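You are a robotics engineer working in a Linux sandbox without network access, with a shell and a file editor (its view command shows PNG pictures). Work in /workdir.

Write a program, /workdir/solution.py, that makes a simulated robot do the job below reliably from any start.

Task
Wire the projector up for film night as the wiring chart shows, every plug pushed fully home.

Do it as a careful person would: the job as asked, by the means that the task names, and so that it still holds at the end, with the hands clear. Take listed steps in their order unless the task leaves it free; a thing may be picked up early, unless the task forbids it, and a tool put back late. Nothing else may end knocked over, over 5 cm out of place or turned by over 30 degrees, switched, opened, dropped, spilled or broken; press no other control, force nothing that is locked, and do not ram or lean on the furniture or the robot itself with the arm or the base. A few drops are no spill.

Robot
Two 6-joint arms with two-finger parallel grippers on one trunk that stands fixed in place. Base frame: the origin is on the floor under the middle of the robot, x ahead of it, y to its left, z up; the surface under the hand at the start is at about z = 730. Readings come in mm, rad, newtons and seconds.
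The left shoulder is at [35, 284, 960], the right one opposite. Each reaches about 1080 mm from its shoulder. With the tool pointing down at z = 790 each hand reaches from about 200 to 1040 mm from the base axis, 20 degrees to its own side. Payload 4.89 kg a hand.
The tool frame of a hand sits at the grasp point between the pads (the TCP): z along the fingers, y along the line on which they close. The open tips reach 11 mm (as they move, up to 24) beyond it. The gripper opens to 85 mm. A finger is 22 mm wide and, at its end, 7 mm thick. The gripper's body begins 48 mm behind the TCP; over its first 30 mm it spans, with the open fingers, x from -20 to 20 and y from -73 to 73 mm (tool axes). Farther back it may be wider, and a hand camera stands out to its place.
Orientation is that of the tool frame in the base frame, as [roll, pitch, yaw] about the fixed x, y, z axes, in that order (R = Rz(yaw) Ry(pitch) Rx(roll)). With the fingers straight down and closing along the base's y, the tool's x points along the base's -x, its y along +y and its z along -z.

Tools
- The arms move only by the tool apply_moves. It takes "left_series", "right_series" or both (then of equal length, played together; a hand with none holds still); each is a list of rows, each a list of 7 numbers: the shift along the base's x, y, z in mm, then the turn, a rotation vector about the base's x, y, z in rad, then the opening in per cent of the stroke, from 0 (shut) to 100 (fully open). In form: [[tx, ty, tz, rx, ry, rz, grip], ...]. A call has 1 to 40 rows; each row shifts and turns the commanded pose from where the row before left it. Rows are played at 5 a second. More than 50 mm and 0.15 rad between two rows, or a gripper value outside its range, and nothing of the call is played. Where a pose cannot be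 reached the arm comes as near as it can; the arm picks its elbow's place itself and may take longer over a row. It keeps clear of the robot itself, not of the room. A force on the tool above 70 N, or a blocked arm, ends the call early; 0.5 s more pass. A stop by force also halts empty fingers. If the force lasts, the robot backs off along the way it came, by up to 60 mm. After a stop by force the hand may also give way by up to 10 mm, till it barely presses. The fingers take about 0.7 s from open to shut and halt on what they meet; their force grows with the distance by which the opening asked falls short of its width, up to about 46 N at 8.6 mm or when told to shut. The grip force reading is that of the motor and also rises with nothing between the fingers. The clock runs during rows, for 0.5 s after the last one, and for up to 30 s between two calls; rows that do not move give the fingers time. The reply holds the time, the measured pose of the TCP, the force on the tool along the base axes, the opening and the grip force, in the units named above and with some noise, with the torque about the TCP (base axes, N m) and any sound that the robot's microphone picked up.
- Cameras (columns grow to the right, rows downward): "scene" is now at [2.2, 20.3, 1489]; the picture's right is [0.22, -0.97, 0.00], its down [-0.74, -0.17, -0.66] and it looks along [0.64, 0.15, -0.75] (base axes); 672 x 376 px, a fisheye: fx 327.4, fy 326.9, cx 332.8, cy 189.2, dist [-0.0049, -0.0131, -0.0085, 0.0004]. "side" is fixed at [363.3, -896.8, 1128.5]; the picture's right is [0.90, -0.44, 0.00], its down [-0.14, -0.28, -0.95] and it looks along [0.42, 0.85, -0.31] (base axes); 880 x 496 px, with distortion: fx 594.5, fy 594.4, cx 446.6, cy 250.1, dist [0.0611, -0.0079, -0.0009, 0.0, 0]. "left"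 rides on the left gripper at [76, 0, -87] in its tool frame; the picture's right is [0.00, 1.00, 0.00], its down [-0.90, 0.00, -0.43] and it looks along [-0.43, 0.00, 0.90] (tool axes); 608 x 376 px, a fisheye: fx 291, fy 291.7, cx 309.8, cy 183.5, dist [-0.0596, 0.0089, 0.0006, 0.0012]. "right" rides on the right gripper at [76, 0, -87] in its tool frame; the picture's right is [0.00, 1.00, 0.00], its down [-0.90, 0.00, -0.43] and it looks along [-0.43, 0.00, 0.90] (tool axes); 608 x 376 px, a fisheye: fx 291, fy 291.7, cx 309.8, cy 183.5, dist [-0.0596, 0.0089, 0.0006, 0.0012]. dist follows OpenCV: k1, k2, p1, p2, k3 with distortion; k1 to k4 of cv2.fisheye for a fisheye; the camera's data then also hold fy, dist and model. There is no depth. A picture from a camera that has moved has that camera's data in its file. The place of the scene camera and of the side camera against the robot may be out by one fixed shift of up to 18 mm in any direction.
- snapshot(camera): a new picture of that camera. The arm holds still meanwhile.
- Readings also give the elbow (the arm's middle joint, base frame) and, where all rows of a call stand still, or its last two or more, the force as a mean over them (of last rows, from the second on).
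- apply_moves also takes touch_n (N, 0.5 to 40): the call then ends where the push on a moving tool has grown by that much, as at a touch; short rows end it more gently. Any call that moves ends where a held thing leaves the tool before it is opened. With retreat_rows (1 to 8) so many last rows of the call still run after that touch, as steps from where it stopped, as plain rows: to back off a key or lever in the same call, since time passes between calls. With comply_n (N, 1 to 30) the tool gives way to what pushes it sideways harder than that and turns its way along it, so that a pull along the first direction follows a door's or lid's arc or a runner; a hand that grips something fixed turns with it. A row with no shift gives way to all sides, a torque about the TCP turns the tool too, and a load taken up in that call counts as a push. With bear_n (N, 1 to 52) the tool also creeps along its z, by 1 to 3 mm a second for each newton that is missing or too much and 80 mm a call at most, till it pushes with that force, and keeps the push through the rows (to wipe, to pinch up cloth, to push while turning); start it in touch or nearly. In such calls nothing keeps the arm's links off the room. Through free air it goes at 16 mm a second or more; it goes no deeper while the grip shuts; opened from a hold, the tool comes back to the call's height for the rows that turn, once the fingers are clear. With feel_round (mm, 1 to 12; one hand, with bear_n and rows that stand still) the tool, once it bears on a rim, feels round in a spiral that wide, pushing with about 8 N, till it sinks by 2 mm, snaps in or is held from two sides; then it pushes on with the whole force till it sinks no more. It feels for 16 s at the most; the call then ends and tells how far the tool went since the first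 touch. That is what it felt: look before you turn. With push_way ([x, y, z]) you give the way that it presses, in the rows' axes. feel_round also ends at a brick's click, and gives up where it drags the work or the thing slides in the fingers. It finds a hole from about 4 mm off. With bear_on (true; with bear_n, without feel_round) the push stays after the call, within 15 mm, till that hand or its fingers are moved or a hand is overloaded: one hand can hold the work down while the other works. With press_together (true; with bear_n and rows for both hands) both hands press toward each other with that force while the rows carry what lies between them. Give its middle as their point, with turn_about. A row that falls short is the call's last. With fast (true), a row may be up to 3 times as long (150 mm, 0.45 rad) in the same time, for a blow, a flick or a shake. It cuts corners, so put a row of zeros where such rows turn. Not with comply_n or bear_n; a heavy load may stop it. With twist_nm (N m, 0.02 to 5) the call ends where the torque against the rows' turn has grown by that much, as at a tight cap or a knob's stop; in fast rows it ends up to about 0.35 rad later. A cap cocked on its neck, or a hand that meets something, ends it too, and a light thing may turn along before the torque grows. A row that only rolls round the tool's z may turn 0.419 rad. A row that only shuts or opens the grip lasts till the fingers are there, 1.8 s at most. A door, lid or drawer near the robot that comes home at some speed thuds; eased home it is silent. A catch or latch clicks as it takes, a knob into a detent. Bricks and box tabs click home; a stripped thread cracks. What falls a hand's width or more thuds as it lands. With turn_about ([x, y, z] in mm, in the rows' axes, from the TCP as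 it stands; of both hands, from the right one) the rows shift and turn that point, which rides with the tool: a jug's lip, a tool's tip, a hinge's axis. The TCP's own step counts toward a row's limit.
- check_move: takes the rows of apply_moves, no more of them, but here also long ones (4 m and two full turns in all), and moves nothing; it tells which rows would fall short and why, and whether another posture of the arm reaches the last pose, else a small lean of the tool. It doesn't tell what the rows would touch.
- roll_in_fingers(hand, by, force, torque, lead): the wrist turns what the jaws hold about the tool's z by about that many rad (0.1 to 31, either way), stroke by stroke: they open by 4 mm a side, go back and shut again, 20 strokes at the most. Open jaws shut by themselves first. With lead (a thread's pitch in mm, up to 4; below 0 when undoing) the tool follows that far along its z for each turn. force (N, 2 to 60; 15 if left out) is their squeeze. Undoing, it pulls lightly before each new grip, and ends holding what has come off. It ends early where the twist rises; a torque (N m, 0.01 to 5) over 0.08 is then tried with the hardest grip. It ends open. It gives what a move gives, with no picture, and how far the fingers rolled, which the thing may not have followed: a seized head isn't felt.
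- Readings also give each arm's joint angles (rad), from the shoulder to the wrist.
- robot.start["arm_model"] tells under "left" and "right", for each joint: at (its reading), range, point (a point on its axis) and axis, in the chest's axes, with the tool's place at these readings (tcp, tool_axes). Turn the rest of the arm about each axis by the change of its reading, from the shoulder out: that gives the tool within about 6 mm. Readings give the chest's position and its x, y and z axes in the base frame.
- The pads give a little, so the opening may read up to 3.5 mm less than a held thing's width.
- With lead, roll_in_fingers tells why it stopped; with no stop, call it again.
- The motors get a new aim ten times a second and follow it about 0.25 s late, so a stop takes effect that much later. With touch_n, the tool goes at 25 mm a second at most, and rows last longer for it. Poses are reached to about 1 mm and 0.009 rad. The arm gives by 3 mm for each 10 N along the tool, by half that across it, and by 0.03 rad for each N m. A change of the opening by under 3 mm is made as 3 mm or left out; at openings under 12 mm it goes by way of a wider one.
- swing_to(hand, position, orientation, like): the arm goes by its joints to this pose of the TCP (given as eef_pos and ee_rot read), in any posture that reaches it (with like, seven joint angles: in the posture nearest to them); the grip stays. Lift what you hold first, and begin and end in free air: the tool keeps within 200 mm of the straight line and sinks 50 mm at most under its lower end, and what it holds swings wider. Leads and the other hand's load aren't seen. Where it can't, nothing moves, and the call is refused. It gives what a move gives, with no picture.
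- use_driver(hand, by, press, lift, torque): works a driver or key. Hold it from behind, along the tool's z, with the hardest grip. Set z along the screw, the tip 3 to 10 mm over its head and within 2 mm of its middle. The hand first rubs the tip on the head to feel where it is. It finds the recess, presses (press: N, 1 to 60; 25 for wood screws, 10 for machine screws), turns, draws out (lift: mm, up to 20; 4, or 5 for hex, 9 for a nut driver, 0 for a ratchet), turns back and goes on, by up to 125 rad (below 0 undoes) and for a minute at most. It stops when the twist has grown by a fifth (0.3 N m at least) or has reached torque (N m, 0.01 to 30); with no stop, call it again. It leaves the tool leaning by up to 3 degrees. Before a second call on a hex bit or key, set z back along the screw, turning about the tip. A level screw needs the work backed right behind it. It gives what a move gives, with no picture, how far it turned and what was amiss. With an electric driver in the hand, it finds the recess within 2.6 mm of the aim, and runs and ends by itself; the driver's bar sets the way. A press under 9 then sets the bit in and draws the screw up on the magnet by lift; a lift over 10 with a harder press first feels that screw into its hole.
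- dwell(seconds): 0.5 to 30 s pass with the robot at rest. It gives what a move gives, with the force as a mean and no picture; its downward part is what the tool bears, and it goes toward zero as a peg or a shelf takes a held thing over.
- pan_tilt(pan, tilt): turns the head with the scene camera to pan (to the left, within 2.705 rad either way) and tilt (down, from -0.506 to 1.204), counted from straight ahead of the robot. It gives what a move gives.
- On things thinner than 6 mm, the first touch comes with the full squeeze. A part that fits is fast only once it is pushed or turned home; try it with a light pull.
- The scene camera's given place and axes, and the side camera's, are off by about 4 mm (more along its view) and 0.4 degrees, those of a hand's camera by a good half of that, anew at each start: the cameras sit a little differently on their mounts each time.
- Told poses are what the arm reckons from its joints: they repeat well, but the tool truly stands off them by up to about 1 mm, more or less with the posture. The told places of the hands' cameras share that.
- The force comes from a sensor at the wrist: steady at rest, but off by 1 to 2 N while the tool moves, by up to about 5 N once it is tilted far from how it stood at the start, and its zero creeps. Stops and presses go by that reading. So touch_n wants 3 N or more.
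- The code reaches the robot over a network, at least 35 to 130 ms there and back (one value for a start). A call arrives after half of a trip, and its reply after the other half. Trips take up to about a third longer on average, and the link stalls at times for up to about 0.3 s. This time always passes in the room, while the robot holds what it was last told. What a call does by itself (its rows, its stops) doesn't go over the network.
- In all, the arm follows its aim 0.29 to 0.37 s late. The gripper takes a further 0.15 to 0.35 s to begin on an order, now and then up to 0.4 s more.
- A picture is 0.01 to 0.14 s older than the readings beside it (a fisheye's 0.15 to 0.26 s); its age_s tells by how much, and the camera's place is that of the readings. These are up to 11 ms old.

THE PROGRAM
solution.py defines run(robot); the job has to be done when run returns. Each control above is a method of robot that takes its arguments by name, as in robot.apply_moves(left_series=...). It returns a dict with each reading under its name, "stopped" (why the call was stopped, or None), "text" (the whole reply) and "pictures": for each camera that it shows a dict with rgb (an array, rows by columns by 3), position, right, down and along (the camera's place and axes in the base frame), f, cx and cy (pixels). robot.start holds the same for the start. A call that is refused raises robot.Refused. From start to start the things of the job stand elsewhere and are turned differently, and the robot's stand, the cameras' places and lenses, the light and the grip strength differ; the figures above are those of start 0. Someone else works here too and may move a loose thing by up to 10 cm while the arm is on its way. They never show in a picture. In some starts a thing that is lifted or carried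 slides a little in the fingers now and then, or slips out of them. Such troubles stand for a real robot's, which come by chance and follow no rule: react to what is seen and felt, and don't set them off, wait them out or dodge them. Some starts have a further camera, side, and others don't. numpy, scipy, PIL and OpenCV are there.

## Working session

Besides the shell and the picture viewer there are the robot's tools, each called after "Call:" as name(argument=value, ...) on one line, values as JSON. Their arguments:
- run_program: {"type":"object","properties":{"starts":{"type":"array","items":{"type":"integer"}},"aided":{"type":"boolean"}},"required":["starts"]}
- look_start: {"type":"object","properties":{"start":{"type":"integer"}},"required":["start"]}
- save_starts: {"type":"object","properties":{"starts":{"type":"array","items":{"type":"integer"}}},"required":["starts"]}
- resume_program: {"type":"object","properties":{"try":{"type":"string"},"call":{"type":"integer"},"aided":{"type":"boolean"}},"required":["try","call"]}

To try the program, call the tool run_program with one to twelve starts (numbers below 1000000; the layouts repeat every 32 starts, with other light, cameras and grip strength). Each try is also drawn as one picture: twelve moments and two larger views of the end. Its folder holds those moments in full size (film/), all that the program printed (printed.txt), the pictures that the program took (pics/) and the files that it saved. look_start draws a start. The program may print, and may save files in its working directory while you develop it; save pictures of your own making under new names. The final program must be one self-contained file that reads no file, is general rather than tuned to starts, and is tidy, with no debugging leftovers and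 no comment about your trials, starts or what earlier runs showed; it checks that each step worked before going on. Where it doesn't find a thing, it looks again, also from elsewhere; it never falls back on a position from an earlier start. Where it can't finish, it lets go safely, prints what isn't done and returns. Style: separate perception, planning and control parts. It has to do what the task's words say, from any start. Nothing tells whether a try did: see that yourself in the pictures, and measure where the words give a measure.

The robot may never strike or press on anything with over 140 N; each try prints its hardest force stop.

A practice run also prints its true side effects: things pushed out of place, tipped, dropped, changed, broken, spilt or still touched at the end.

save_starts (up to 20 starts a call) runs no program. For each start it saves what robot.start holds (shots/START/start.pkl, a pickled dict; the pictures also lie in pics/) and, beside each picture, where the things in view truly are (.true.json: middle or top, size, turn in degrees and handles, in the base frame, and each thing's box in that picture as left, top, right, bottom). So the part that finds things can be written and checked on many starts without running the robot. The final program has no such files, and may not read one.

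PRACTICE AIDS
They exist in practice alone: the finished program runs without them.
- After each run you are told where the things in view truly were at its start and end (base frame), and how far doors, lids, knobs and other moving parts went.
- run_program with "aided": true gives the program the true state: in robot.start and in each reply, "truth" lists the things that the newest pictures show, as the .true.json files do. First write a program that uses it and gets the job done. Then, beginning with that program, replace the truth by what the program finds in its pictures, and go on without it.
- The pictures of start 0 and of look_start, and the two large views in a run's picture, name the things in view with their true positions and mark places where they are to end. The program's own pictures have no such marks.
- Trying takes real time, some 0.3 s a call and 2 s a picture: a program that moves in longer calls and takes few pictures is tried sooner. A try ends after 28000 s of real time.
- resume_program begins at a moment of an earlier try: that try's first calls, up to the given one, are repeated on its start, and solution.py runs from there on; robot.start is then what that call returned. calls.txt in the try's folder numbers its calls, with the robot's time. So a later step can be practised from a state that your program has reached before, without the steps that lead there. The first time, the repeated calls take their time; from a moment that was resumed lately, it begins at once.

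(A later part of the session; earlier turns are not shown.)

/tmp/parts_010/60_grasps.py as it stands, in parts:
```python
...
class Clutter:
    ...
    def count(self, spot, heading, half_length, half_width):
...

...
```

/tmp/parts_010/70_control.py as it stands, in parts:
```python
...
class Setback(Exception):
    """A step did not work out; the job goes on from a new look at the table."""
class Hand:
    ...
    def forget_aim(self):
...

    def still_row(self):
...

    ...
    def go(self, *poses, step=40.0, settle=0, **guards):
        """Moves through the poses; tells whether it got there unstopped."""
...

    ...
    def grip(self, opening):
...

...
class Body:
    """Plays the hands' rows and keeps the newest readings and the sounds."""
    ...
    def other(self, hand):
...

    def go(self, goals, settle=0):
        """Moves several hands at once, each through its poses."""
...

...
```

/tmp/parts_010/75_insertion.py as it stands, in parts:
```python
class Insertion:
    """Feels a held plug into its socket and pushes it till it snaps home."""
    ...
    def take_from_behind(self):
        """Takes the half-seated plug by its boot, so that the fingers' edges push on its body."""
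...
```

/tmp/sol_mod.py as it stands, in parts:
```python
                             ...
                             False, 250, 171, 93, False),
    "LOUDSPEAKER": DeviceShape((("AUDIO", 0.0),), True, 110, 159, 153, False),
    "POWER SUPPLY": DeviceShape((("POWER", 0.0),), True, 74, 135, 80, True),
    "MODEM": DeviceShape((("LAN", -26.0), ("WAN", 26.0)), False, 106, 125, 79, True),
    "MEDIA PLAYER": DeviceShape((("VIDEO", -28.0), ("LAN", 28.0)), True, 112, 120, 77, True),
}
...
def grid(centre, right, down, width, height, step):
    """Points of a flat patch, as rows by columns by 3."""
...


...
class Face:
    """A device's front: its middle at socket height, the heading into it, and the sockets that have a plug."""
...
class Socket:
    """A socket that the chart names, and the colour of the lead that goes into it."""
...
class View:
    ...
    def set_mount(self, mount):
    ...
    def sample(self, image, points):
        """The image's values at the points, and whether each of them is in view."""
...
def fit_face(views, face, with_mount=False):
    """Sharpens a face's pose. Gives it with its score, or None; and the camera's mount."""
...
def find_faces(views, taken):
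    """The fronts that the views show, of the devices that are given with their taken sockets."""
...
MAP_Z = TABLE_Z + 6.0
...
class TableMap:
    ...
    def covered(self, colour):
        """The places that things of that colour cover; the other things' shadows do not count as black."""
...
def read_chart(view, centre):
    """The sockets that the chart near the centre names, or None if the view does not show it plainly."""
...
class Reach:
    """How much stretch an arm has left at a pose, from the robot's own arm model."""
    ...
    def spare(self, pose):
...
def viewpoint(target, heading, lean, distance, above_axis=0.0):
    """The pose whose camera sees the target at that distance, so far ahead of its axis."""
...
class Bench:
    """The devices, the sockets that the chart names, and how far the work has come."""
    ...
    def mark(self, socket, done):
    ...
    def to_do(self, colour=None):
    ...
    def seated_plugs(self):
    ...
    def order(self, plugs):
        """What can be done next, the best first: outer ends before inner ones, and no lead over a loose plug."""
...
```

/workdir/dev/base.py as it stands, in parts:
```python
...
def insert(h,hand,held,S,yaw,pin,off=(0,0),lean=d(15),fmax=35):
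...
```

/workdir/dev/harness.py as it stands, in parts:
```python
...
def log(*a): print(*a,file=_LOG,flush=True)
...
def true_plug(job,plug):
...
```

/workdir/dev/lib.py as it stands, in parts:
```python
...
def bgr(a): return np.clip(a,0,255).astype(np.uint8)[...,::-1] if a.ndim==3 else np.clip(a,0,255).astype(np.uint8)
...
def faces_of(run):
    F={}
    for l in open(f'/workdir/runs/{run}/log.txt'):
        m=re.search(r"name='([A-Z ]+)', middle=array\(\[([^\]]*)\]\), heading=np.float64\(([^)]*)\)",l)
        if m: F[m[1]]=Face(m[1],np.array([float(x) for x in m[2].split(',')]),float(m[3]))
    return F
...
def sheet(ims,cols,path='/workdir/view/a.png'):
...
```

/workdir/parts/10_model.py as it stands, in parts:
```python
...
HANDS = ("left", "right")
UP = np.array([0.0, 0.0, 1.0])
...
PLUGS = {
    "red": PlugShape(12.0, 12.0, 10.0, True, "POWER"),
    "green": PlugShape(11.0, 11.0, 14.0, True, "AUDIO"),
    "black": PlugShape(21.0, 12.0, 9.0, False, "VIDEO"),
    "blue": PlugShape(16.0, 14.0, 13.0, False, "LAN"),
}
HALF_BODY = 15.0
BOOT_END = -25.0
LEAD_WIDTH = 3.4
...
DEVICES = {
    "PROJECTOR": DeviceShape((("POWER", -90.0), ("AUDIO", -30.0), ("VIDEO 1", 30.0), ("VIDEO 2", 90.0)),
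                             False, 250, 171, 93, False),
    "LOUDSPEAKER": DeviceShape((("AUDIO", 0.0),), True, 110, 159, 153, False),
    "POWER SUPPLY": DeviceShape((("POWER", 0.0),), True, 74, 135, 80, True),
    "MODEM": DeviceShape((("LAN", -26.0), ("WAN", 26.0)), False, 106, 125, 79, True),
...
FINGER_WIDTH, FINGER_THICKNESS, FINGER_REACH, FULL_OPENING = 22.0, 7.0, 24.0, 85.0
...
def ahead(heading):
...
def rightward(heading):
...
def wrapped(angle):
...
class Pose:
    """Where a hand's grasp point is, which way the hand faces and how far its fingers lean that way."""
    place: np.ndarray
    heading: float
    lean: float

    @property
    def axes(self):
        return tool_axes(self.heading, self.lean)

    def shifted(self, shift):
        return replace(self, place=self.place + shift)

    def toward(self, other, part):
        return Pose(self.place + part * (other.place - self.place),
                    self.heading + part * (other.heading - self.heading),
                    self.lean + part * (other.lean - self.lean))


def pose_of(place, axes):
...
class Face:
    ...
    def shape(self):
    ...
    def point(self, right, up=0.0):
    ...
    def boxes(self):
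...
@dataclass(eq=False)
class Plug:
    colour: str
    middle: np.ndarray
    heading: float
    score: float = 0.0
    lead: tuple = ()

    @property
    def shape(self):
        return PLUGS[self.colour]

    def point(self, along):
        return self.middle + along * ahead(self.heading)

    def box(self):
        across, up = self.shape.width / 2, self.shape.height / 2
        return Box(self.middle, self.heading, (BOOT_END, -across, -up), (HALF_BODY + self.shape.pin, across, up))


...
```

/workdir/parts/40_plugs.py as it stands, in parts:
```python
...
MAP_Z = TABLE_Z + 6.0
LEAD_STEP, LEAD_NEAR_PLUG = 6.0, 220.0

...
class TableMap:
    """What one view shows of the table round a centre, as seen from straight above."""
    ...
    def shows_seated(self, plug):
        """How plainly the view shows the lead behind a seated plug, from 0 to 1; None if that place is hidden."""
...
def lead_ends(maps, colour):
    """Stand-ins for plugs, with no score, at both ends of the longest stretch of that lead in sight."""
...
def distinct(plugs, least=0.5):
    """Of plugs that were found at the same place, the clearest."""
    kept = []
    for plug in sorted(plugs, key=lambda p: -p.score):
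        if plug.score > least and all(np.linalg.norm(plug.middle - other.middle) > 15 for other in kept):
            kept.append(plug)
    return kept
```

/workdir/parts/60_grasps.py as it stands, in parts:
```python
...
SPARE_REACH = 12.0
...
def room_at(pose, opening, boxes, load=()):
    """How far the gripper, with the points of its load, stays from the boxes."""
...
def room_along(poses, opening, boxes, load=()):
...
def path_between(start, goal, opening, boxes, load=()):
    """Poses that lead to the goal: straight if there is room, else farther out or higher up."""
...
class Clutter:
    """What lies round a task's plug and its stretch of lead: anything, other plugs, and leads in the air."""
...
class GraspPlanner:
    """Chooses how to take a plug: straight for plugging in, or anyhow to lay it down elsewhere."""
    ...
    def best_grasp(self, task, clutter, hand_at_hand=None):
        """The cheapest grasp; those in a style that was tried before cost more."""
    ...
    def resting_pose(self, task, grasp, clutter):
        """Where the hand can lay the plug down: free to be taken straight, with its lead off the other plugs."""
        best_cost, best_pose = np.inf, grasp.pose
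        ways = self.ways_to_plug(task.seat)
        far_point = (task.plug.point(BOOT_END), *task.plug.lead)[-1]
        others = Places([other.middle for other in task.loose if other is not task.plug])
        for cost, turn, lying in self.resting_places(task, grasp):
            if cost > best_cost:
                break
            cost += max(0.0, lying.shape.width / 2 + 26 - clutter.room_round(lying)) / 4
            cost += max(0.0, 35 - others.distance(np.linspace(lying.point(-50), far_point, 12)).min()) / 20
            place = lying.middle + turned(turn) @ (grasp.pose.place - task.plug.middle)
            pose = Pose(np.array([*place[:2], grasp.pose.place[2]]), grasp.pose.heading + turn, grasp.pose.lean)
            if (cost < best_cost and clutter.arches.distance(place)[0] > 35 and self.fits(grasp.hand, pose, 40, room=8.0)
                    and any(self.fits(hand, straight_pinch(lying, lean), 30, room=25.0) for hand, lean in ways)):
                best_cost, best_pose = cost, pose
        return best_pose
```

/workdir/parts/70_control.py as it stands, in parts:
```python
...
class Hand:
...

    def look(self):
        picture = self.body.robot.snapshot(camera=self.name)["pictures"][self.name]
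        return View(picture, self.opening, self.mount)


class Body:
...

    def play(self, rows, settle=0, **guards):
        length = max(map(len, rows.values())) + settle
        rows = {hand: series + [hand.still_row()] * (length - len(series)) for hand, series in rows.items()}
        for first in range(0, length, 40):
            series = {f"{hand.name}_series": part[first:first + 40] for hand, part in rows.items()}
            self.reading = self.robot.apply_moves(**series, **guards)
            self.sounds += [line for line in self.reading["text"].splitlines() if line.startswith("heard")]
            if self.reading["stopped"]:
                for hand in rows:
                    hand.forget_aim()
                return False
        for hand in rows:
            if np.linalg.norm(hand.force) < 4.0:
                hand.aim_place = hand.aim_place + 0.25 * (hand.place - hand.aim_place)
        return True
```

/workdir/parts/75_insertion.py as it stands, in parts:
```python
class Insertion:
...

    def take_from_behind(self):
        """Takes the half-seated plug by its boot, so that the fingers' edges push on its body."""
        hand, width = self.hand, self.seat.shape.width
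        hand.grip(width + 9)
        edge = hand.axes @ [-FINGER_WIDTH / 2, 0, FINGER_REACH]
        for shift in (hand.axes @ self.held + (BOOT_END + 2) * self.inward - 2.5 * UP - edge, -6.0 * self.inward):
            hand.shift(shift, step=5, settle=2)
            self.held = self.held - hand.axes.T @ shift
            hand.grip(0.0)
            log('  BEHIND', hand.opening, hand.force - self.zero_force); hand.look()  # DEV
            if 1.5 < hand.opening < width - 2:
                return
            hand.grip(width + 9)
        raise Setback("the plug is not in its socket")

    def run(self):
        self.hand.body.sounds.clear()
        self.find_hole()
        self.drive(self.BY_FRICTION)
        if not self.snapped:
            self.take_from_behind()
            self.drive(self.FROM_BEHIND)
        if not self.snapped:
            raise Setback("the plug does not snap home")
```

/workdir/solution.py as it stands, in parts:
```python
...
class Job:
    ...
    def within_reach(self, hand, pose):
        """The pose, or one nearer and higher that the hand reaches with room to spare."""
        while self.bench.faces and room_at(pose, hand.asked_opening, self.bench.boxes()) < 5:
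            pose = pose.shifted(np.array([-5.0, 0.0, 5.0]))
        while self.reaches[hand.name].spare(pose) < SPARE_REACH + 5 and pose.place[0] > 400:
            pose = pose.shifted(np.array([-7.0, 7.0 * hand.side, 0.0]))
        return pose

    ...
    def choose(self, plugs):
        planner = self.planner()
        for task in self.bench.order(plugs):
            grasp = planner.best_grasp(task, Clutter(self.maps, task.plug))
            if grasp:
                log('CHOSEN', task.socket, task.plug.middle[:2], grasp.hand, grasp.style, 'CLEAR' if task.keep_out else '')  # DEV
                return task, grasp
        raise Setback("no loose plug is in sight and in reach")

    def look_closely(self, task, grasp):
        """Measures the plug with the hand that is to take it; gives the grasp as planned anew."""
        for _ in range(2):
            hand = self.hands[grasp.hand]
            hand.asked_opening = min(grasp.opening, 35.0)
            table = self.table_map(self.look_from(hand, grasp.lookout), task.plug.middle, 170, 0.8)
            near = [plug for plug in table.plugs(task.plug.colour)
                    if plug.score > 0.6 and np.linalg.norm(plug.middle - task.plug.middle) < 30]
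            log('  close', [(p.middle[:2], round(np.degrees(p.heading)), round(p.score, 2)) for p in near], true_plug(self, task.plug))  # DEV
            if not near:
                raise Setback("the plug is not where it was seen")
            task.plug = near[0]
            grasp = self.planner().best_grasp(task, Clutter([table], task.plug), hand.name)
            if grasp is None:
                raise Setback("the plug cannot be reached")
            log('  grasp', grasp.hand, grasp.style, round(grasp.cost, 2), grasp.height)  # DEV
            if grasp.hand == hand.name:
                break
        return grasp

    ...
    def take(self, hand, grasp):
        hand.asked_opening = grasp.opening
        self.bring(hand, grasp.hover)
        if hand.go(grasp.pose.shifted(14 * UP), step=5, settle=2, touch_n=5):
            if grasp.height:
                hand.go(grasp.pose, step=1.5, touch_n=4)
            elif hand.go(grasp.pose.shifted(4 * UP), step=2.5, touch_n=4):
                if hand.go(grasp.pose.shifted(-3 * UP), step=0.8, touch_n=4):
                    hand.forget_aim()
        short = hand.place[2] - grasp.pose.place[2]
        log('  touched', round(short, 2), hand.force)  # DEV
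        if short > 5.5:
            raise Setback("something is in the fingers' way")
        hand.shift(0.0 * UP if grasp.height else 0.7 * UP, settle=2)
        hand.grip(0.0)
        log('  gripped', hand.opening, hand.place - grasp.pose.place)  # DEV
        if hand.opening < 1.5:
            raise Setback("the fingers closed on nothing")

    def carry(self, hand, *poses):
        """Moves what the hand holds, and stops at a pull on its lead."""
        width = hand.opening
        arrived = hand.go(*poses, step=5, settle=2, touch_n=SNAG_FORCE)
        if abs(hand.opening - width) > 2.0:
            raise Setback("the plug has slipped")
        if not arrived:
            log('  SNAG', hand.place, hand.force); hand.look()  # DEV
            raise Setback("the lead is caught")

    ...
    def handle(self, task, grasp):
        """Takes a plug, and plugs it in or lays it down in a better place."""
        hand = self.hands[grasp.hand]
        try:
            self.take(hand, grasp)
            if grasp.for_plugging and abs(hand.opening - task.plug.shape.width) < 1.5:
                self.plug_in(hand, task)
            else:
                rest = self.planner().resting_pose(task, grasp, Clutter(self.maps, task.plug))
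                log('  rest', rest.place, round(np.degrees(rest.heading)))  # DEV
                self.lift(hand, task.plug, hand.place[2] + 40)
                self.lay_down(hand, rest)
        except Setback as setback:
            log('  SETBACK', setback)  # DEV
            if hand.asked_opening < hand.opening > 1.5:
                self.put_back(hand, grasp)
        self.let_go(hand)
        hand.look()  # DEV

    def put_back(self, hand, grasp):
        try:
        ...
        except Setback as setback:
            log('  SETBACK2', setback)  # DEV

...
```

```bash
cd /workdir; python - <<'E'
def sub(f,a,b):
    s=open(f).read(); assert a in s,(f,a); open(f,'w').write(s.replace(a,b))
sub('parts/60_grasps.py','for other in task.loose if other is not task.plug]','for other in task.loose if other.colour != task.plug.colour]')
sub('parts/40_plugs.py','6.0, 220.0','6.0, 260.0')
f='parts/70_control.py'
sub(f,'''    def look(self):''','''    def pinch(self, width):
        """Shuts the fingers on a thing of that width, meeting it slowly."""
        rows = []
        for self.asked_opening in (width + 2.5, max(width - 1.5, 0.0), 0.0):
            rows.append(self.still_row())
        self.body.play({self: rows}, settle=2)

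    def look(self):''')
sub(f,'''    @property
    def aim(self):''','''    @property
    def holds(self):
        return not self.asked_opening and self.opening > 1.5

    @property
    def aim(self):''')
sub(f,'''            self.reading = self.robot.apply_moves(**series, **guards)
            self.sounds += [line for line in self.reading["text"].splitlines() if line.startswith("heard")]
            if self.reading["stopped"]:
''','''            if not self._apply(series, guards):
''')
sub(f,'''    def play(self, rows, settle=0, **guards):
''','''    def _apply(self, series, guards):
        try:
            self.reading = self.robot.apply_moves(**series, **guards)
        except self.robot.Refused as refusal:
            print("A move was refused:", refusal)
            return False
        self.sounds += [line for line in self.reading["text"].splitlines() if line.startswith("heard")]
        return not self.reading["stopped"]

    def play(self, rows, settle=0, **guards):
''')
f='parts/75_insertion.py'
s=open(f).read()
a=s.index('    def take_from_behind'); b=s.index('    def run(self)')
s=s[:a]+'''    def take_from_behind(self):
        """Takes the half-seated plug by its boot, so that the fingers' edges push on its body."""
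        hand, width = self.hand, self.seat.shape.width
        edge = hand.axes @ [-FINGER_WIDTH / 2, 0, FINGER_REACH]
        shift = hand.axes @ self.held + (BOOT_END + 2) * self.inward - 3.0 * UP - edge
        for _ in range(3):
            hand.grip(width + 9)
            hand.shift(shift, step=5, settle=2)
            self.held = self.held - hand.axes.T @ shift
            hand.grip(0.0)
            log('  BEHIND', hand.opening, hand.force - self.zero_force); hand.look()  # DEV
            if hand.holds and hand.opening < width - 2:
                return
            shift = -6.0 * (self.inward if hand.holds else UP)
        raise Setback("the plug is not in its socket")

'''+s[b:]
open(f,'w').write(s)
E
cat > parts/72_mover.py <<'E'

def facing_ahead(x, y, z, lean_degrees=0.0):
    return Pose(np.array([x, y, z], float), 0.0, np.radians(lean_degrees))


class Mover:
    """Brings the hands about clear of the devices, and takes, carries and lays down plugs."""

    CARRY_Z, CLEAR_OF_LEADS_Z, SNAG_FORCE = 835.0, 920.0, 8.0

    def __init__(self, body, bench, reaches):
        self.body, self.bench, self.reaches = body, bench, reaches

    @staticmethod
    def parking(hand):
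        return facing_ahead(540, 600 * hand.side, 1000)

    def path(self, hand, goal, load=()):
        if not self.bench.faces:
            return [goal]
        return path_between(hand.aim, goal, max(hand.opening, hand.asked_opening), self.bench.boxes(), load)

    def within_reach(self, hand, pose):
        """The pose, or one nearer and higher that the hand reaches with room to spare."""
        while self.bench.faces and room_at(pose, hand.asked_opening, self.bench.boxes()) < 8:
            pose = pose.shifted(np.array([-3.0, 0.0, 5.0]))
        while self.reaches[hand.name].spare(pose) < SPARE_REACH + 5 and pose.place[0] > 400:
            pose = pose.shifted(np.array([-7.0, 7.0 * hand.side, 0.0]))
        return pose

    def bring(self, goals):
        """Moves empty hands to their goals; a hand without one gets out of the way."""
        paths = {hand: self.path(hand, goals.get(hand) or self.parking(hand)) for hand in self.body.hands}
        if not self.body.go(paths, settle=3):
            for hand in self.body.hands:
                self.withdraw(hand)
            raise Setback("a hand has met something on its way")

    def take(self, hand, grasp):
        """Pinches at the table, or just over a lead that lies alongside; tells whether the hold is a full one."""
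        hand.asked_opening = grasp.opening
        self.bring({hand: grasp.hover})
        for above, step, touch in ((14, 5.0, 5), (4, 2.5, 4), (-3.5, 0.8, 4)):
            if not hand.go(grasp.pose.shifted(above * UP), step=step, settle=2 * (above > 4), touch_n=touch):
                break
        hand.forget_aim()
        log('  touched', round(hand.place[2] - grasp.pose.place[2], 2), hand.force)  # DEV
        if hand.place[2] > grasp.pose.place[2] + 5.5:
            raise Setback("something is in the fingers' way")
        hand.shift(0.7 * UP, settle=2)
        hand.pinch(grasp.width)
        log('  gripped', hand.opening, hand.place - grasp.pose.place)  # DEV
        if hand.opening > grasp.width + 1.2 and not grasp.back and hand.place[2] < grasp.pose.place[2] + 3.0:
            hand.grip(grasp.opening)
            hand.shift(LEAD_WIDTH * UP, settle=2)
            hand.pinch(grasp.width)
            log('  gripped', hand.opening, hand.place - grasp.pose.place)  # DEV
        if not hand.holds:
            raise Setback("the fingers closed on nothing")
        if grasp.back and hand.opening > 1.5 * LEAD_WIDTH:
            raise Setback("the fingers closed on more than the lead")
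        return abs(hand.opening - grasp.width) < 1.2 and hand.place[2] < grasp.pose.place[2] + 3.0

    def carry(self, hand, *poses):
        """Moves what the hand holds, and stops at a pull on its lead."""
        width = hand.opening
        arrived = hand.go(*poses, step=5, settle=2, touch_n=self.SNAG_FORCE)
        if abs(hand.opening - width) > 2.0:
            raise Setback("the plug has slipped")
        if not arrived:
            log('  SNAG', hand.place, hand.force); hand.look()  # DEV
            raise Setback("the lead is caught")

    def lift(self, hand, plug, z):
        """Draws the plug back, out from under whatever lies on its pin, and up to that height."""
        start, back = hand.aim, -ahead(plug.heading)
        rise = z - start.place[2]
        path = [start.shifted(8 * UP + 15 * back), start.shifted(rise * UP + max(15, 0.3 * rise) * back)]
        if (room_along([start] + path, hand.opening, self.bench.boxes()) < 5
                or self.reaches[hand.name].spare(path[-1]) < SPARE_REACH):
            path = [start.shifted(rise * UP)]
        self.carry(hand, *path)

    def lay_down(self, hand, pose):
        self.carry(hand, *self.path(hand, pose.shifted(max(hand.aim.place[2] - pose.place[2], 30.0) * UP)))
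        self.lower(hand, pose)

    @staticmethod
    def lower(hand, pose):
        if hand.go(pose.shifted(15 * UP), step=5, touch_n=5):
            hand.go(pose.shifted(1.5 * UP), step=2, touch_n=4)

    def put_back(self, hand, pose):
        """Lays what the hand holds down where it was taken, or else right below."""
        try:
            if np.linalg.norm((hand.place - pose.place)[:2]) > 30:
                self.carry(hand, hand.aim.shifted(max(0.0, self.CARRY_Z - 20 - hand.place[2]) * UP))
                self.lay_down(hand, pose)
                return
        except Setback as setback:
            log('  SETBACK2', setback)  # DEV
            pose = hand.aim.shifted((pose.place[2] - hand.place[2]) * UP)
        if hand.holds and hand.place[2] > pose.place[2] + 5:
            self.lower(hand, pose)

    def let_go(self, hand):
        if not hand.asked_opening:
            hand.grip(max(hand.opening + 12, 20.0))
        self.withdraw(hand)

    def withdraw(self, hand):
        """Draws the fingers out upward, and works them free of a lead that holds on to them."""
        def above(pose):
            return pose.shifted(max(0.0, self.CLEAR_OF_LEADS_Z - pose.place[2]) * UP)

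        out = hand.aim.shifted(-35 * hand.axes[:, 2])
        if hand.go(out, above(out), step=5, touch_n=6):
            return
        for aside, pull in ((20, 6), (-40, 6), (50, 10), (-60, 10), (30, 20), (0, 35)):
            log('  HOOKED', hand.place, hand.force); hand.look()  # DEV
            hand.shift(aside * rightward(hand.aim.heading) - 10 * UP, step=5, touch_n=6)
            if room_at(hand.aim, 60, self.bench.boxes()) > 5:
                hand.grip(60.0)
            if hand.go(above(hand.aim).shifted(100 * UP), step=5, touch_n=pull):
                return

E
cat > parts/78_scout.py <<'E'

# =============================================================================
# Looking: takes the cameras to where they see what the job needs to know
# =============================================================================

class Scout:

    def __init__(self, body, bench, mover):
        self.body, self.bench, self.mover = body, bench, mover
        self.maps, self.mistaken = [], []

    def look_from(self, poses):
        """A view from each of the given hands' poses, or from as near to it as the hand gets."""
        for hand in poses:
            hand.asked_opening = FULL_OPENING
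        self.mover.bring({hand: self.mover.within_reach(hand, pose) for hand, pose in poses.items()})
        return [hand.look() for hand in poses]

    def look_in_pair(self, left_pose, right_pose):
        return self.look_from(dict(zip(self.body.hands, (left_pose, right_pose))))

    def hands_by_nearness(self, place):
        return sorted(self.body.hands, key=lambda hand: -hand.side * place[1])

    # ---- the devices and the chart

    def find_devices(self, names):
        faces, views = self.bench.faces, []
        taken = {name: faces[name].taken if name in faces else frozenset() for name in names}
        for x, stations in ((730, ((280, -150), (80, -370))), (640, ((380, -50), (180, -480))),
                            (690, ((330, -260), (0, -560)))):
            for left_y, right_y in stations:
                views += self.look_in_pair(facing_ahead(x, left_y, 925, 42), facing_ahead(x, right_y, 925, 42))
            found = find_faces(views, taken)
            log('FOUND', list(found.values()))  # DEV
            faces.update(found)
            if len(found) == len(names):
                return views
        raise Setback("the " + " and the ".join(sorted(set(names) - set(found))) + " cannot be found")

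    def calibrate(self, hand):
        """Finds how the hand's camera sits on its mount, from views of the projector's front."""
        face, views = self.bench.faces["PROJECTOR"], []
        for heading, lean, distance, above in ((0, 45, 230, 0), (-38, 35, 230, -3), (-38, 5, 230, 0), (0, 0, 210, 0),
                                               (38, 5, 230, 0), (38, 35, 230, -3), (0, 30, 170, 8), (0, 15, 230, -15)):
            views += self.look_from({hand: viewpoint(face.point(-50 * hand.side, 10), face.heading + np.radians(heading),
                                                     np.radians(lean), distance, np.radians(above))})
        fitted, mount = fit_face(views, face, with_mount=True)
        if fitted is None or fitted.score < 0.72:
            raise Setback("the projector is not where it was seen")
        log(hand.name, fitted, mount[:3], np.degrees(mount[3:]))  # DEV
        hand.mount, self.bench.faces["PROJECTOR"] = mount, fitted

    def read_wiring(self):
        behind_projector = self.bench.faces["PROJECTOR"].middle + np.array([290.0, 0.0, 180.0])
        for aside, distance in ((-45, 380), (-45, 440), (120, 420), (-220, 420)):
            centre = behind_projector + np.array([0.0, aside, 0.0])
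            for hand in self.hands_by_nearness(centre):
                view, = self.look_from({hand: viewpoint(centre, 0.0, np.radians(62), distance, np.radians(-11))})
                sockets = read_chart(view, centre)
                if sockets:
                    return sockets
        raise Setback("the wiring chart cannot be read")

    def get_bearings(self):
        """Finds the devices, calibrates the cameras on them and reads the chart."""
        views = self.find_devices(list(DEVICES))
        for number, hand in enumerate(self.body.hands):
            self.calibrate(hand)
            for view in views[number::2]:
                view.set_mount(hand.mount)
        for name, face in self.bench.faces.items():
            if name != "PROJECTOR":
                self.bench.faces[name] = fit_face(views, face)[0] or face
        self.bench.sockets = self.read_wiring()

    def follow_devices(self, views):
        """Keeps up with the devices that stand loose."""
        loose = [name for name, shape in DEVICES.items() if not shape.plinth]
        for name in loose:
            face = self.bench.faces[name]
            fitted, _ = fit_face(views, face)
            log('  refit', name, fitted and (fitted.middle - face.middle, round(np.degrees(fitted.heading - face.heading), 1), round(fitted.score, 2)))  # DEV
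            if fitted is None or fitted.score < 0.65:
                self.find_devices(loose)
                return
            if np.linalg.norm((fitted.middle - face.middle)[:2]) > 5:
                self.bench.faces[name] = fitted

    def measure_socket(self, hand, socket, load):
        """Measures a socket's device with the hand that holds the plug, looking past its fingers."""
        face, seat, views = self.bench.faces[socket.device], self.bench.seat(socket), []
        side = np.sign((hand.place - seat.middle) @ rightward(face.heading)) or 1.0
        for aside, up in ((35, 82), (-35, 82), (-50, 105), (50, 105)):
            place = seat.point(-60) + up * UP + side * aside * rightward(face.heading)
            pose = self.mover.within_reach(hand, Pose(place, face.heading, np.radians(41)))
            self.mover.carry(hand, *self.mover.path(hand, pose, load))
            views.append(hand.look())
            fitted = fit_face(views, face)[0] if len(views) > 1 else None
            if len(views) > 1: log('  socket', fitted and (fitted.middle, fitted.middle - face.middle, round(np.degrees(fitted.heading), 1), round(fitted.score, 2)))  # DEV
            if fitted and fitted.score > 0.65:
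                self.bench.faces[socket.device] = fitted
                return
        raise Setback("the socket is not where it was seen")

    # ---- the plugs

    def table_map(self, view, centre, radius, step):
        return TableMap(view, list(self.bench.faces.values()), self.bench.seated_plugs(), centre, radius, step)

    def wide_maps(self, views):
        return [self.table_map(view, np.array([780.0, view.place[1]]), 310, 1.25) for view in views]

    def check_seats(self):
        for socket in filter(self.bench.is_done, self.bench.sockets):
            shown = [table.shows_seated(self.bench.seat(socket)) for table in self.maps]
            log('  shown', socket, shown)  # DEV
            if max((value for value in shown if value is not None), default=1.0) < 0.4:
                print(f"The {socket.colour} plug has come out of {socket.device} {socket.label}.")
                self.bench.mark(socket, False)

    def plugs_in_sight(self, colour):
        plugs = [plug for table in self.maps for plug in table.plugs(colour)
                 if not any(plug.is_near(other, 25) for other in self.mistaken)]
        return distinct(plugs)[:len(self.bench.to_do(colour))]

    def hidden_plugs(self, colour, in_sight):
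        """Stand-ins for the plugs that do not show, at the lead's ends that no other plug accounts for."""
        missing = len(self.bench.to_do(colour)) - len(in_sight)
        known = in_sight + self.bench.seated_plugs()
        ends = lead_ends(self.maps, colour) if missing else []
        return [end for end in ends if not any(end.is_near(plug, 90) for plug in known)][:missing]

    def survey(self):
        """Looks over the table and checks the seated plugs; gives the loose ones."""
        y = self.bench.faces["PROJECTOR"].middle[1]
        left, middle, right = (facing_ahead(685, y + aside, 957, 10) for aside in (345, 0, -360))
        views = self.look_in_pair(left, right) + self.look_from({self.hands_by_nearness(middle.place)[0]: middle})
        log('VIEWS')  # DEV
        self.follow_devices(views)
        self.maps = self.wide_maps(views)
        self.check_seats()
        plugs = {colour: self.plugs_in_sight(colour) for colour in PLUGS if self.bench.to_do(colour)}
        if sum(map(len, plugs.values())) < len(self.bench.to_do()):
            for left_y, right_y in ((460, -180), (170, -540)):
                self.maps += self.wide_maps(self.look_in_pair(facing_ahead(760, y + left_y, 940, -5),
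                                                              facing_ahead(760, y + right_y, 940, -5)))
            for colour in plugs:
                in_sight = self.plugs_in_sight(colour)
                plugs[colour] = in_sight + self.hidden_plugs(colour, in_sight)
        log('survey', [(p.colour, p.middle[:2], round(np.degrees(p.heading)), round(p.score, 2)) for ps in plugs.values() for p in ps])  # DEV
        return [plug for of_colour in plugs.values() for plug in of_colour]

    def look_closely(self, hand, plug):
        """Measures a plug and its surroundings from right above; gives the plug and the map."""
        target = plug.middle if plug.score else plug.lead[len(plug.lead) // 3]
        view, = self.look_from({hand: viewpoint(target, 0.0, np.radians(-5), 205, np.radians(-13.5))})
        table = self.table_map(view, target, 240, 0.8)
        near = [seen for seen in table.plugs(plug.colour) if seen.score > 0.6 and seen.is_near(plug, 35)]
        if not plug.score:
            near += sorted(lead_ends([table], plug.colour), key=lambda end: np.linalg.norm(end.middle - plug.middle))
        log('  close', [(p.middle[:2], round(np.degrees(p.heading)), round(p.score, 2), len(p.lead)) for p in near], true_plug(self, plug))  # DEV
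        if not near:
            self.mistaken.append(plug)
            raise Setback("the plug is not where it was seen")
        return near[0], table

E
cat > parts/80_job.py <<'E'

# =============================================================================
# The job
# =============================================================================

class Job:

    MOST_STEPS = 45

    def __init__(self, robot):
        self.body, self.bench = Body(robot), Bench()
        self.hands = {hand.name: hand for hand in self.body.hands}
        self.reaches = {name: Reach(robot.start, name) for name in HANDS}
        self.mover = Mover(self.body, self.bench, self.reaches)
        self.scout = Scout(self.body, self.bench, self.mover)

    @property
    def planner(self):
        return GraspPlanner(self.reaches, self.bench.boxes())

    def choose(self, plugs):
        for task in self.bench.order(plugs):
            grasp = self.planner.best_grasp(task, Clutter(self.scout.maps, task))
            if grasp:
                log('CHOSEN', task.socket, task.plug.middle[:2], 'CLEAR' if task.keep_out else '', '' if task.plug.score else 'HIDDEN')  # DEV
                return task, grasp
        raise Setback("no loose plug is in sight and in reach")

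    def settle_grasp(self, task, grasp):
        """Measures the plug with the hand that is to take it; gives the grasp as planned anew."""
        for _ in range(2):
            hand = self.hands[grasp.hand]
            task.plug, table = self.scout.look_closely(hand, task.plug)
            grasp = self.planner.best_grasp(task, Clutter([table], task), hand.name)
            if grasp is None:
                task.tries["out of reach"] += 1
                raise Setback("the plug cannot be reached")
            log('  grasp', grasp.hand, grasp.style[0], grasp.back, round(np.degrees(wrapped(grasp.pose.heading - task.plug.heading))), round(np.degrees(grasp.pose.lean)), round(grasp.cost, 1))  # DEV
            if grasp.hand == hand.name:
                break
        return grasp

    def plug_in(self, hand, task):
        plug, lean = task.plug, pose_of(hand.place, hand.axes).lean
        held = hand.axes.T @ (plug.middle - hand.place) * [1, 0, 1]
        load = [held + hand.axes.T @ ahead(plug.heading) * along for along in (0, HALF_BODY + plug.shape.pin)]
        self.mover.lift(hand, plug, Mover.CARRY_Z)
        self.scout.measure_socket(hand, task.socket, load)
        insertion = Insertion(hand, held, lean, self.bench.seat(task.socket))
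        self.mover.carry(hand, insertion.pose(-35, up=25), insertion.pose(-18))
        hand.look()  # DEV
        try:
            insertion.run()
        except Setback:
            if hand.holds:
                hand.go(insertion.pose(-45), step=4, touch_n=Mover.SNAG_FORCE + 4)
            raise
        log('  RESULT', task.socket, hand.name, round(insertion.depth, 1), self.body.sounds)  # DEV
        self.bench.mark(task.socket, True)

    def shift(self, hand, task, grasp):
        rest = self.planner.resting_pose(task, grasp, Clutter(self.scout.maps, task))
        log('  rest', rest.place, round(np.degrees(rest.heading)))  # DEV
        self.mover.lift(hand, task.plug, hand.place[2] + min(40 + grasp.back / 2, 100))
        self.mover.lay_down(hand, rest)

    def handle(self, task, grasp):
        """Takes a plug, and plugs it in or lays it down in a better place."""
        hand = self.hands[grasp.hand]
        task.tries[grasp.style] += 1
        self.scout.mistaken.clear()
        try:
            full_hold = self.mover.take(hand, grasp)
            hand.look()  # DEV
            if full_hold and grasp.for_plugging:
                self.plug_in(hand, task)
            else:
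                self.shift(hand, task, grasp)
        except Setback:
            if hand.holds:
                self.mover.put_back(hand, grasp.pose)
            raise
        finally:
            self.mover.let_go(hand)
            hand.look()  # DEV

    def step(self):
        """Does the next thing; tells whether a look over the table has shown the job done."""
        if not self.bench.sockets:
            self.scout.get_bearings()
        plugs = self.scout.survey()
        if not self.bench.to_do():
            return True
        task, grasp = self.choose(plugs)
        self.handle(task, self.settle_grasp(task, grasp))
        return False

    def run(self):
        setbacks = []
        for _ in range(self.MOST_STEPS):
            try:
                if self.step():
                    break
                setbacks.clear()
            except Setback as setback:
                log('  SETBACK', setback)  # DEV
                setbacks.append(str(setback))
                if setbacks.count(str(setback)) > 7:
                    break
        self.body.go({hand: self.mover.path(hand, self.mover.parking(hand)) for hand in self.body.hands})
        if self.bench.sockets and not self.bench.to_do():
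            print("Done: every plug has snapped home and is seen in its socket.")
        else:
            print("Not done:", "; ".join(map(str, self.bench.to_do())) or "all of the wiring", *setbacks[-1:], sep="\n  ")
        print(_ + 1, 'steps')  # DEV


def run(robot):
    Job(robot).run()
E
python - <<'E'
def sub(f,a,b):
    s=open(f).read(); assert a in s,(f,a); open(f,'w').write(s.replace(a,b))
sub('/workdir/parts/10_model.py','''    def box(self):
        across''','''    def is_near(self, other, distance):
        return self.colour == other.colour and np.linalg.norm((self.middle - other.middle)[:2]) < distance

    def box(self):
        across''')
sub('/workdir/parts/10_model.py','''class Plug:
    colour''','''class Plug:
    """The score tells how plainly a loose plug was seen; lead holds points of its lead, from the plug on."""
    colour''')
sub('/workdir/parts/40_plugs.py','all(np.linalg.norm(plug.middle - other.middle) > 15 for other in kept)','not any(plug.is_near(other, 15) for other in kept)')
E
dev/build.sh; cat /tmp/t13.py | head -40
```

```text
1857 solution.py
import sys,time; sys.path.insert(0,'/workdir/dev')
from lib import *
import sol_mod; sol_mod.log=lambda *a:None
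for s in (2,31):
    run=f'009_start{s}'; st=pickle.load(open(f'/workdir/shots/{s}/start.pkl','rb'))
    b=Bench(); t=time.time(); b.faces=find_faces([view(run,k) for k in range(4)],{n:frozenset() for n in DEVICES}); b.sockets=WIRING
    print([(f.name[:4],f.middle,round(f.score,2)) for f in b.faces.values()],time.time()-t)
    V=[view(run,k) for k in (20,21,22)]
    maps=[TableMap(v,list(b.faces.values()),[],np.array([780.,v.place[1]]),310,1.25) for v in V]
    plugs=[p for c in PLUGS for p in distinct([p for m in maps for p in m.plugs(c)])[:2]]
    P=GraspPlanner({n:Reach(st,n) for n in HANDS},b.boxes())
    for task in b.order(plugs)[:4]:
        cl=Clutter(maps,task.plug); t=time.time(); g=P.best_grasp(task,cl); r=P.resting_pose(task,g,cl)
        print(task.socket,task.plug.middle,g.hand,g.style,round(g.cost,2),r.place,round(time.time()-t,1),g.lookout.place)
    print(maps[0].shows_seated(b.seat(WIRING[0])))
```

```bash
cd /workdir; cat >> dev/lib.py <<'E'

WIRING=[Socket("POWER SUPPLY","POWER","red"),Socket("PROJECTOR","POWER","red"),Socket("LOUDSPEAKER","AUDIO","green"),Socket("PROJECTOR","AUDIO","green"),
        Socket("MEDIA PLAYER","VIDEO","black"),Socket("PROJECTOR","VIDEO 2","black"),Socket("MODEM","LAN","blue"),Socket("MEDIA PLAYER","LAN","blue")]
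def bench_at(run,index):
    """Bench and survey maps at the index-th survey."""
    b=Bench(); b.sockets=WIRING; n=-1; ks=[]; dev=None
    for l in open(f'/workdir/runs/{run}/log.txt'):
        if l.startswith('FOUND'):
            for m in re.finditer(r"name='([A-Z ]+)', middle=array\(\[([^\]]*)\]\), heading=(?:np.float64\()?([-0-9.e]*)",l):
                b.faces[m[1]]=Face(m[1],np.array([float(x) for x in m[2].split(',')]),float(m[3]),taken=b.faces[m[1]].taken if m[1] in b.faces else frozenset())
        elif l.startswith('  RESULT'): b.mark(next(s for s in WIRING if str(s) in l),True)
        elif l.startswith('#') and ' snap ' in l: ks.append(int(l.split()[-1]))
        elif l.startswith('VIEWS'):
            n+=1
            if n==index: break
    V=[view(run,k) for k in ks[-3:]]
    for name in ('PROJECTOR','LOUDSPEAKER'):
        for _ in range(2): b.faces[name]=fit_face(V,b.faces[name])[0] or b.faces[name]
    maps=[TableMap(v,list(b.faces.values()),b.seated_plugs(),np.array([780.,v.place[1]]),310,1.25) for v in V]
    return b,maps,ks[-1]
def draw_plan(maps,task,clutter,grasp,rest=None,half=150,scale=1.5,text=''):
    c=task.plug.middle; M=min(maps,key=lambda m:abs(m.view.place[1]-c[1]))
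    pts=grid(np.array([c[0],c[1],MAP_Z]),np.array([0,-1.,0]),np.array([-1.,0,0]),2*half,1.4*half,1/scale)
    im=bgr(M.view.sample(M.view.rgb,pts)[0]).copy()
    px=lambda p:(int(round((c[1]-p[1]+half)*scale)),int(round((c[0]-p[0]+0.7*half)*scale)))
    for P,col in((clutter.anything,(255,255,255)),(clutter.plugs,(0,255,255)),(clutter.arches,(255,0,255))):
        for p in P.places[::2]:
            x,y=px(p)
            if 0<=x<im.shape[1] and 0<=y<im.shape[0]: im[y,x]=col
    for q in task.plug.lead[::2]: cv2.circle(im,px(q),1,(255,255,0),-1)
    for pose,col in((grasp and grasp.pose,(0,0,255)),(rest,(0,160,0))):
        if pose:
            for s in(-1,1):
                q=[pose.place+pose.axes@[x,s*(grasp.opening/2+y),24] for x,y in((-11,0),(11,0),(11,7),(-11,7))]
                cv2.polylines(im,[np.array([px(p) for p in q])],True,col,1)
    cv2.putText(im,text,(3,12),0,0.42,(0,0,0),1); return im
E
cat > /tmp/t23.py <<'E'
import sys,time; sys.path.insert(0,'/workdir/dev')
from lib import *
import sol_mod; sol_mod.log=lambda *a:None
class Fake: pass
ims=[]
for a in sys.argv[1:]:
    run,_,sel=a.partition(':'); st=pickle.load(open(f"/workdir/shots/{int(run.split('start')[1])%32}/start.pkl",'rb'))
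    for i in map(int,sel.split(',')):
        b,maps,k=bench_at(run,i); sc=Scout(None,b,None); sc.maps=maps; t=time.time()
        plugs=[]
        for c in PLUGS:
            if b.to_do(c): ps=sc.plugs_in_sight(c); plugs+=ps+sc.hidden_plugs(c,ps)
        P=GraspPlanner({n:Reach(st,n) for n in HANDS},b.boxes()); O=b.order(plugs); t1=time.time()
        print(a,i,[(x.socket.colour,x.socket.device[:4],round(x.plug.score,2),'C' if x.keep_out else '') for x in O])
        for task in O[:2]:
            cl=Clutter(maps,task); g=P.best_grasp(task,cl); r=g and P.resting_pose(task,g,cl)
            ims.append(draw_plan(maps,task,cl,g,r,text=f"{run[4:]} {i} {task.socket.colour} "+(f"{g.style[0]} {g.back} c{g.cost:.1f}" if g else 'none')))
        print('   t',round(t1-t,1),round(time.time()-t1,1))
sheet(ims,3)
E
python /tmp/t23.py 010_start2:7,13 010_start5:4,11 010_start6:7,9
```

```text
010_start2:7,13 7 [('red', 'POWE', 0.0, ''), ('blue', 'MODE', np.float32(0.81), ''), ('black', 'PROJ', np.float32(0.92), ''), ('red', 'PROJ', np.float32(0.96), ''), ('red', 'POWE', 0.0, 'C'), ('green', 'PROJ', np.float32(0.87), '')]
   t 0.6 0.3
010_start2:7,13 13 [('red', 'POWE', 0.0, ''), ('blue', 'MODE', np.float32(0.89), ''), ('red', 'PROJ', np.float32(0.95), ''), ('green', 'PROJ', np.float32(0.79), 'C'), ('blue', 'MODE', np.float32(0.89), 'C'), ('black', 'PROJ', np.float32(0.8), ''), ('red', 'POWE', 0.0, 'C'), ('green', 'PROJ', np.float32(0.79), '')]
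   t 0.6 0.3
010_start5:4,11 4 [('green', 'LOUD', np.float32(0.55), ''), ('black', 'MEDI', 0.0, ''), ('red', 'PROJ', np.float32(0.91), ''), ('green', 'PROJ', np.float32(0.82), 'C'), ('blue', 'MODE', np.float32(0.76), ''), ('green', 'PROJ', np.float32(0.82), ''), ('green', 'LOUD', np.float32(0.55), 'C'), ('blue', 'MODE', np.float32(0.76), 'C'), ('black', 'PROJ', np.float32(0.85), '')]
   t 0.8 0.3
010_start5:4,11 11 [('green', 'LOUD', np.float32(0.53), ''), ('black', 'MEDI', 0.0, ''), ('red', 'PROJ', np.float32(0.93), ''), ('green', 'PROJ', np.float32(0.86), ''), ('green', 'PROJ', np.float32(0.86), 'C'), ('black', 'MEDI', 0.0, 'C'), ('blue', 'MODE', np.float32(0.75), ''), ('blue', 'MODE', np.float32(0.75), 'C'), ('black', 'PROJ', 0.0, '')]
   t 0.8 0.4
010_start6:7,9 7 [('red', 'POWE', 0.0, ''), ('blue', 'MODE', np.float32(0.72), ''), ('red', 'PROJ', np.float32(0.93), ''), ('red', 'PROJ', np.float32(0.93), 'C'), ('blue', 'MODE', np.float32(0.72), 'C'), ('black', 'PROJ', np.float32(0.78), ''), ('red', 'POWE', 0.0, 'C'), ('black', 'PROJ', np.float32(0.78), 'C'), ('green', 'PROJ', np.float32(0.95), '')]
   t 0.7 0.3
010_start6:7,9 9 [('red', 'POWE', 0.0, ''), ('blue', 'MODE', np.float32(0.85), ''), ('red', 'PROJ', np.float32(0.93), ''), ('red', 'PROJ', np.float32(0.93), 'C'), ('blue', 'MODE', np.float32(0.85), 'C'), ('black', 'PROJ', np.float32(0.79), ''), ('red', 'POWE', 0.0, 'C'), ('black', 'PROJ', np.float32(0.79), 'C'), ('green', 'PROJ', np.float32(0.88), '')]
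   t 0.6 0.4
```

View /workdir/view/a.png

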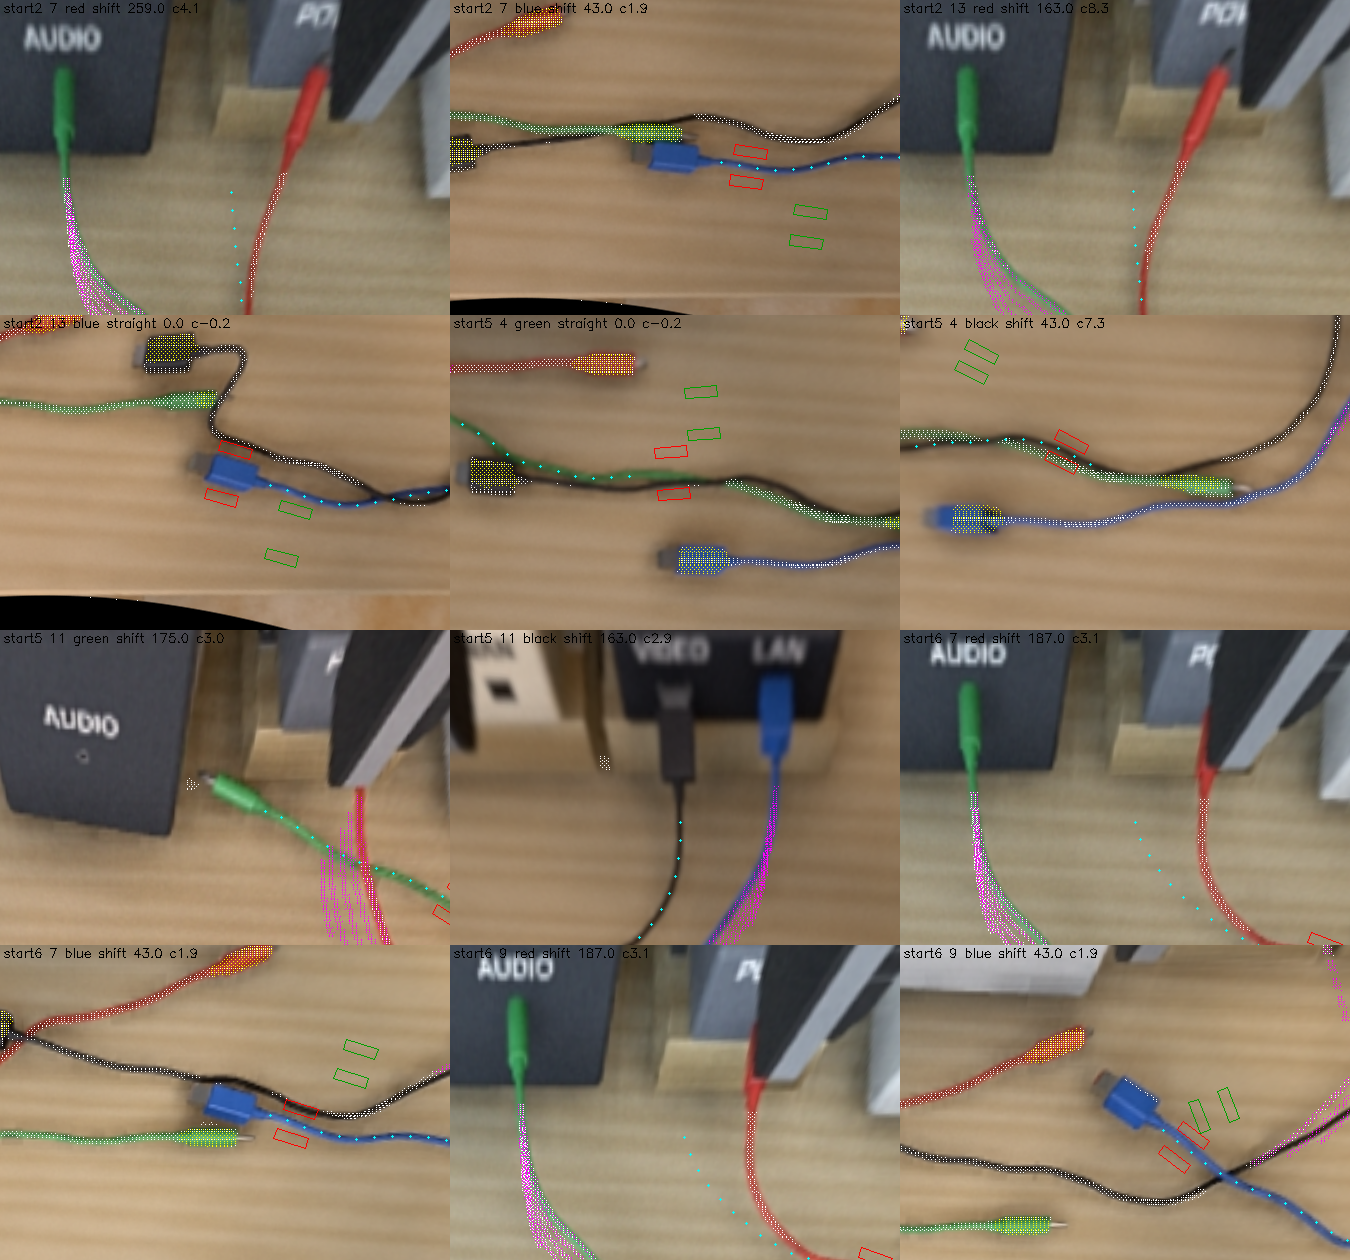

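```bash
cd /workdir; cat > /tmp/t24.py <<'E'
import sys,time; sys.path.insert(0,'/workdir/dev')
from lib import *
import sol_mod; sol_mod.log=lambda *a:None
ims=[]
def closes(run):
    out=[];n=-1
    for l in open(f'/workdir/runs/{run}/log.txt'):
        if l.startswith('#') and ' snap ' in l: k=int(l.split()[-1])
        elif l.startswith('VIEWS'): n+=1
        elif l.startswith('CHOSEN'): col=l.split()[1]
        elif l.startswith('  close [(array'):
            m=re.search(r'array\(\[([^\]]*)',l); out.append((n,k,col,[float(x) for x in m[1].split(',')]))
    return out
for a in sys.argv[1:]:
    run,_,sel=a.partition(':'); C=closes(run)
    for i in map(int,sel.split(',')):
        n,k,col,xy=[c for c in C if c[0]==i][0]
        b,_,_=bench_at(run,i); v=view(run,k)
        M=TableMap(v,list(b.faces.values()),b.seated_plugs(),np.array(xy),60,0.8)
        rgb=v.sample(v.rgb,M.points)[0]; tone=rgb/M.wood
        t=tone.max(-1); h=(tone[...,2]-tone[...,0])
        a1=bgr(rgb); a2=cv2.applyColorMap(bgr(255*np.clip(t,0,1)),cv2.COLORMAP_TURBO); a3=a1.copy(); a3[M.shares['black']>.5]=(255,0,255); a3[M.covered('black')]=(255,255,255)
        im=np.hstack([cv2.resize(x[::-1,::-1],(220,220),interpolation=cv2.INTER_NEAREST) for x in(a1,a2,a3)]); cv2.putText(im,f'{run[4:]} {i}',(3,12),0,0.42,(0,0,0),1); ims.append(im)
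sheet(ims,2)
E
python /tmp/t24.py 010_start2:7,13 010_start6:7,10 010_start5:16,3 010_start13:5 010_start31:4 010_start21:2 010_start0:6
```

```text
(no output)
```

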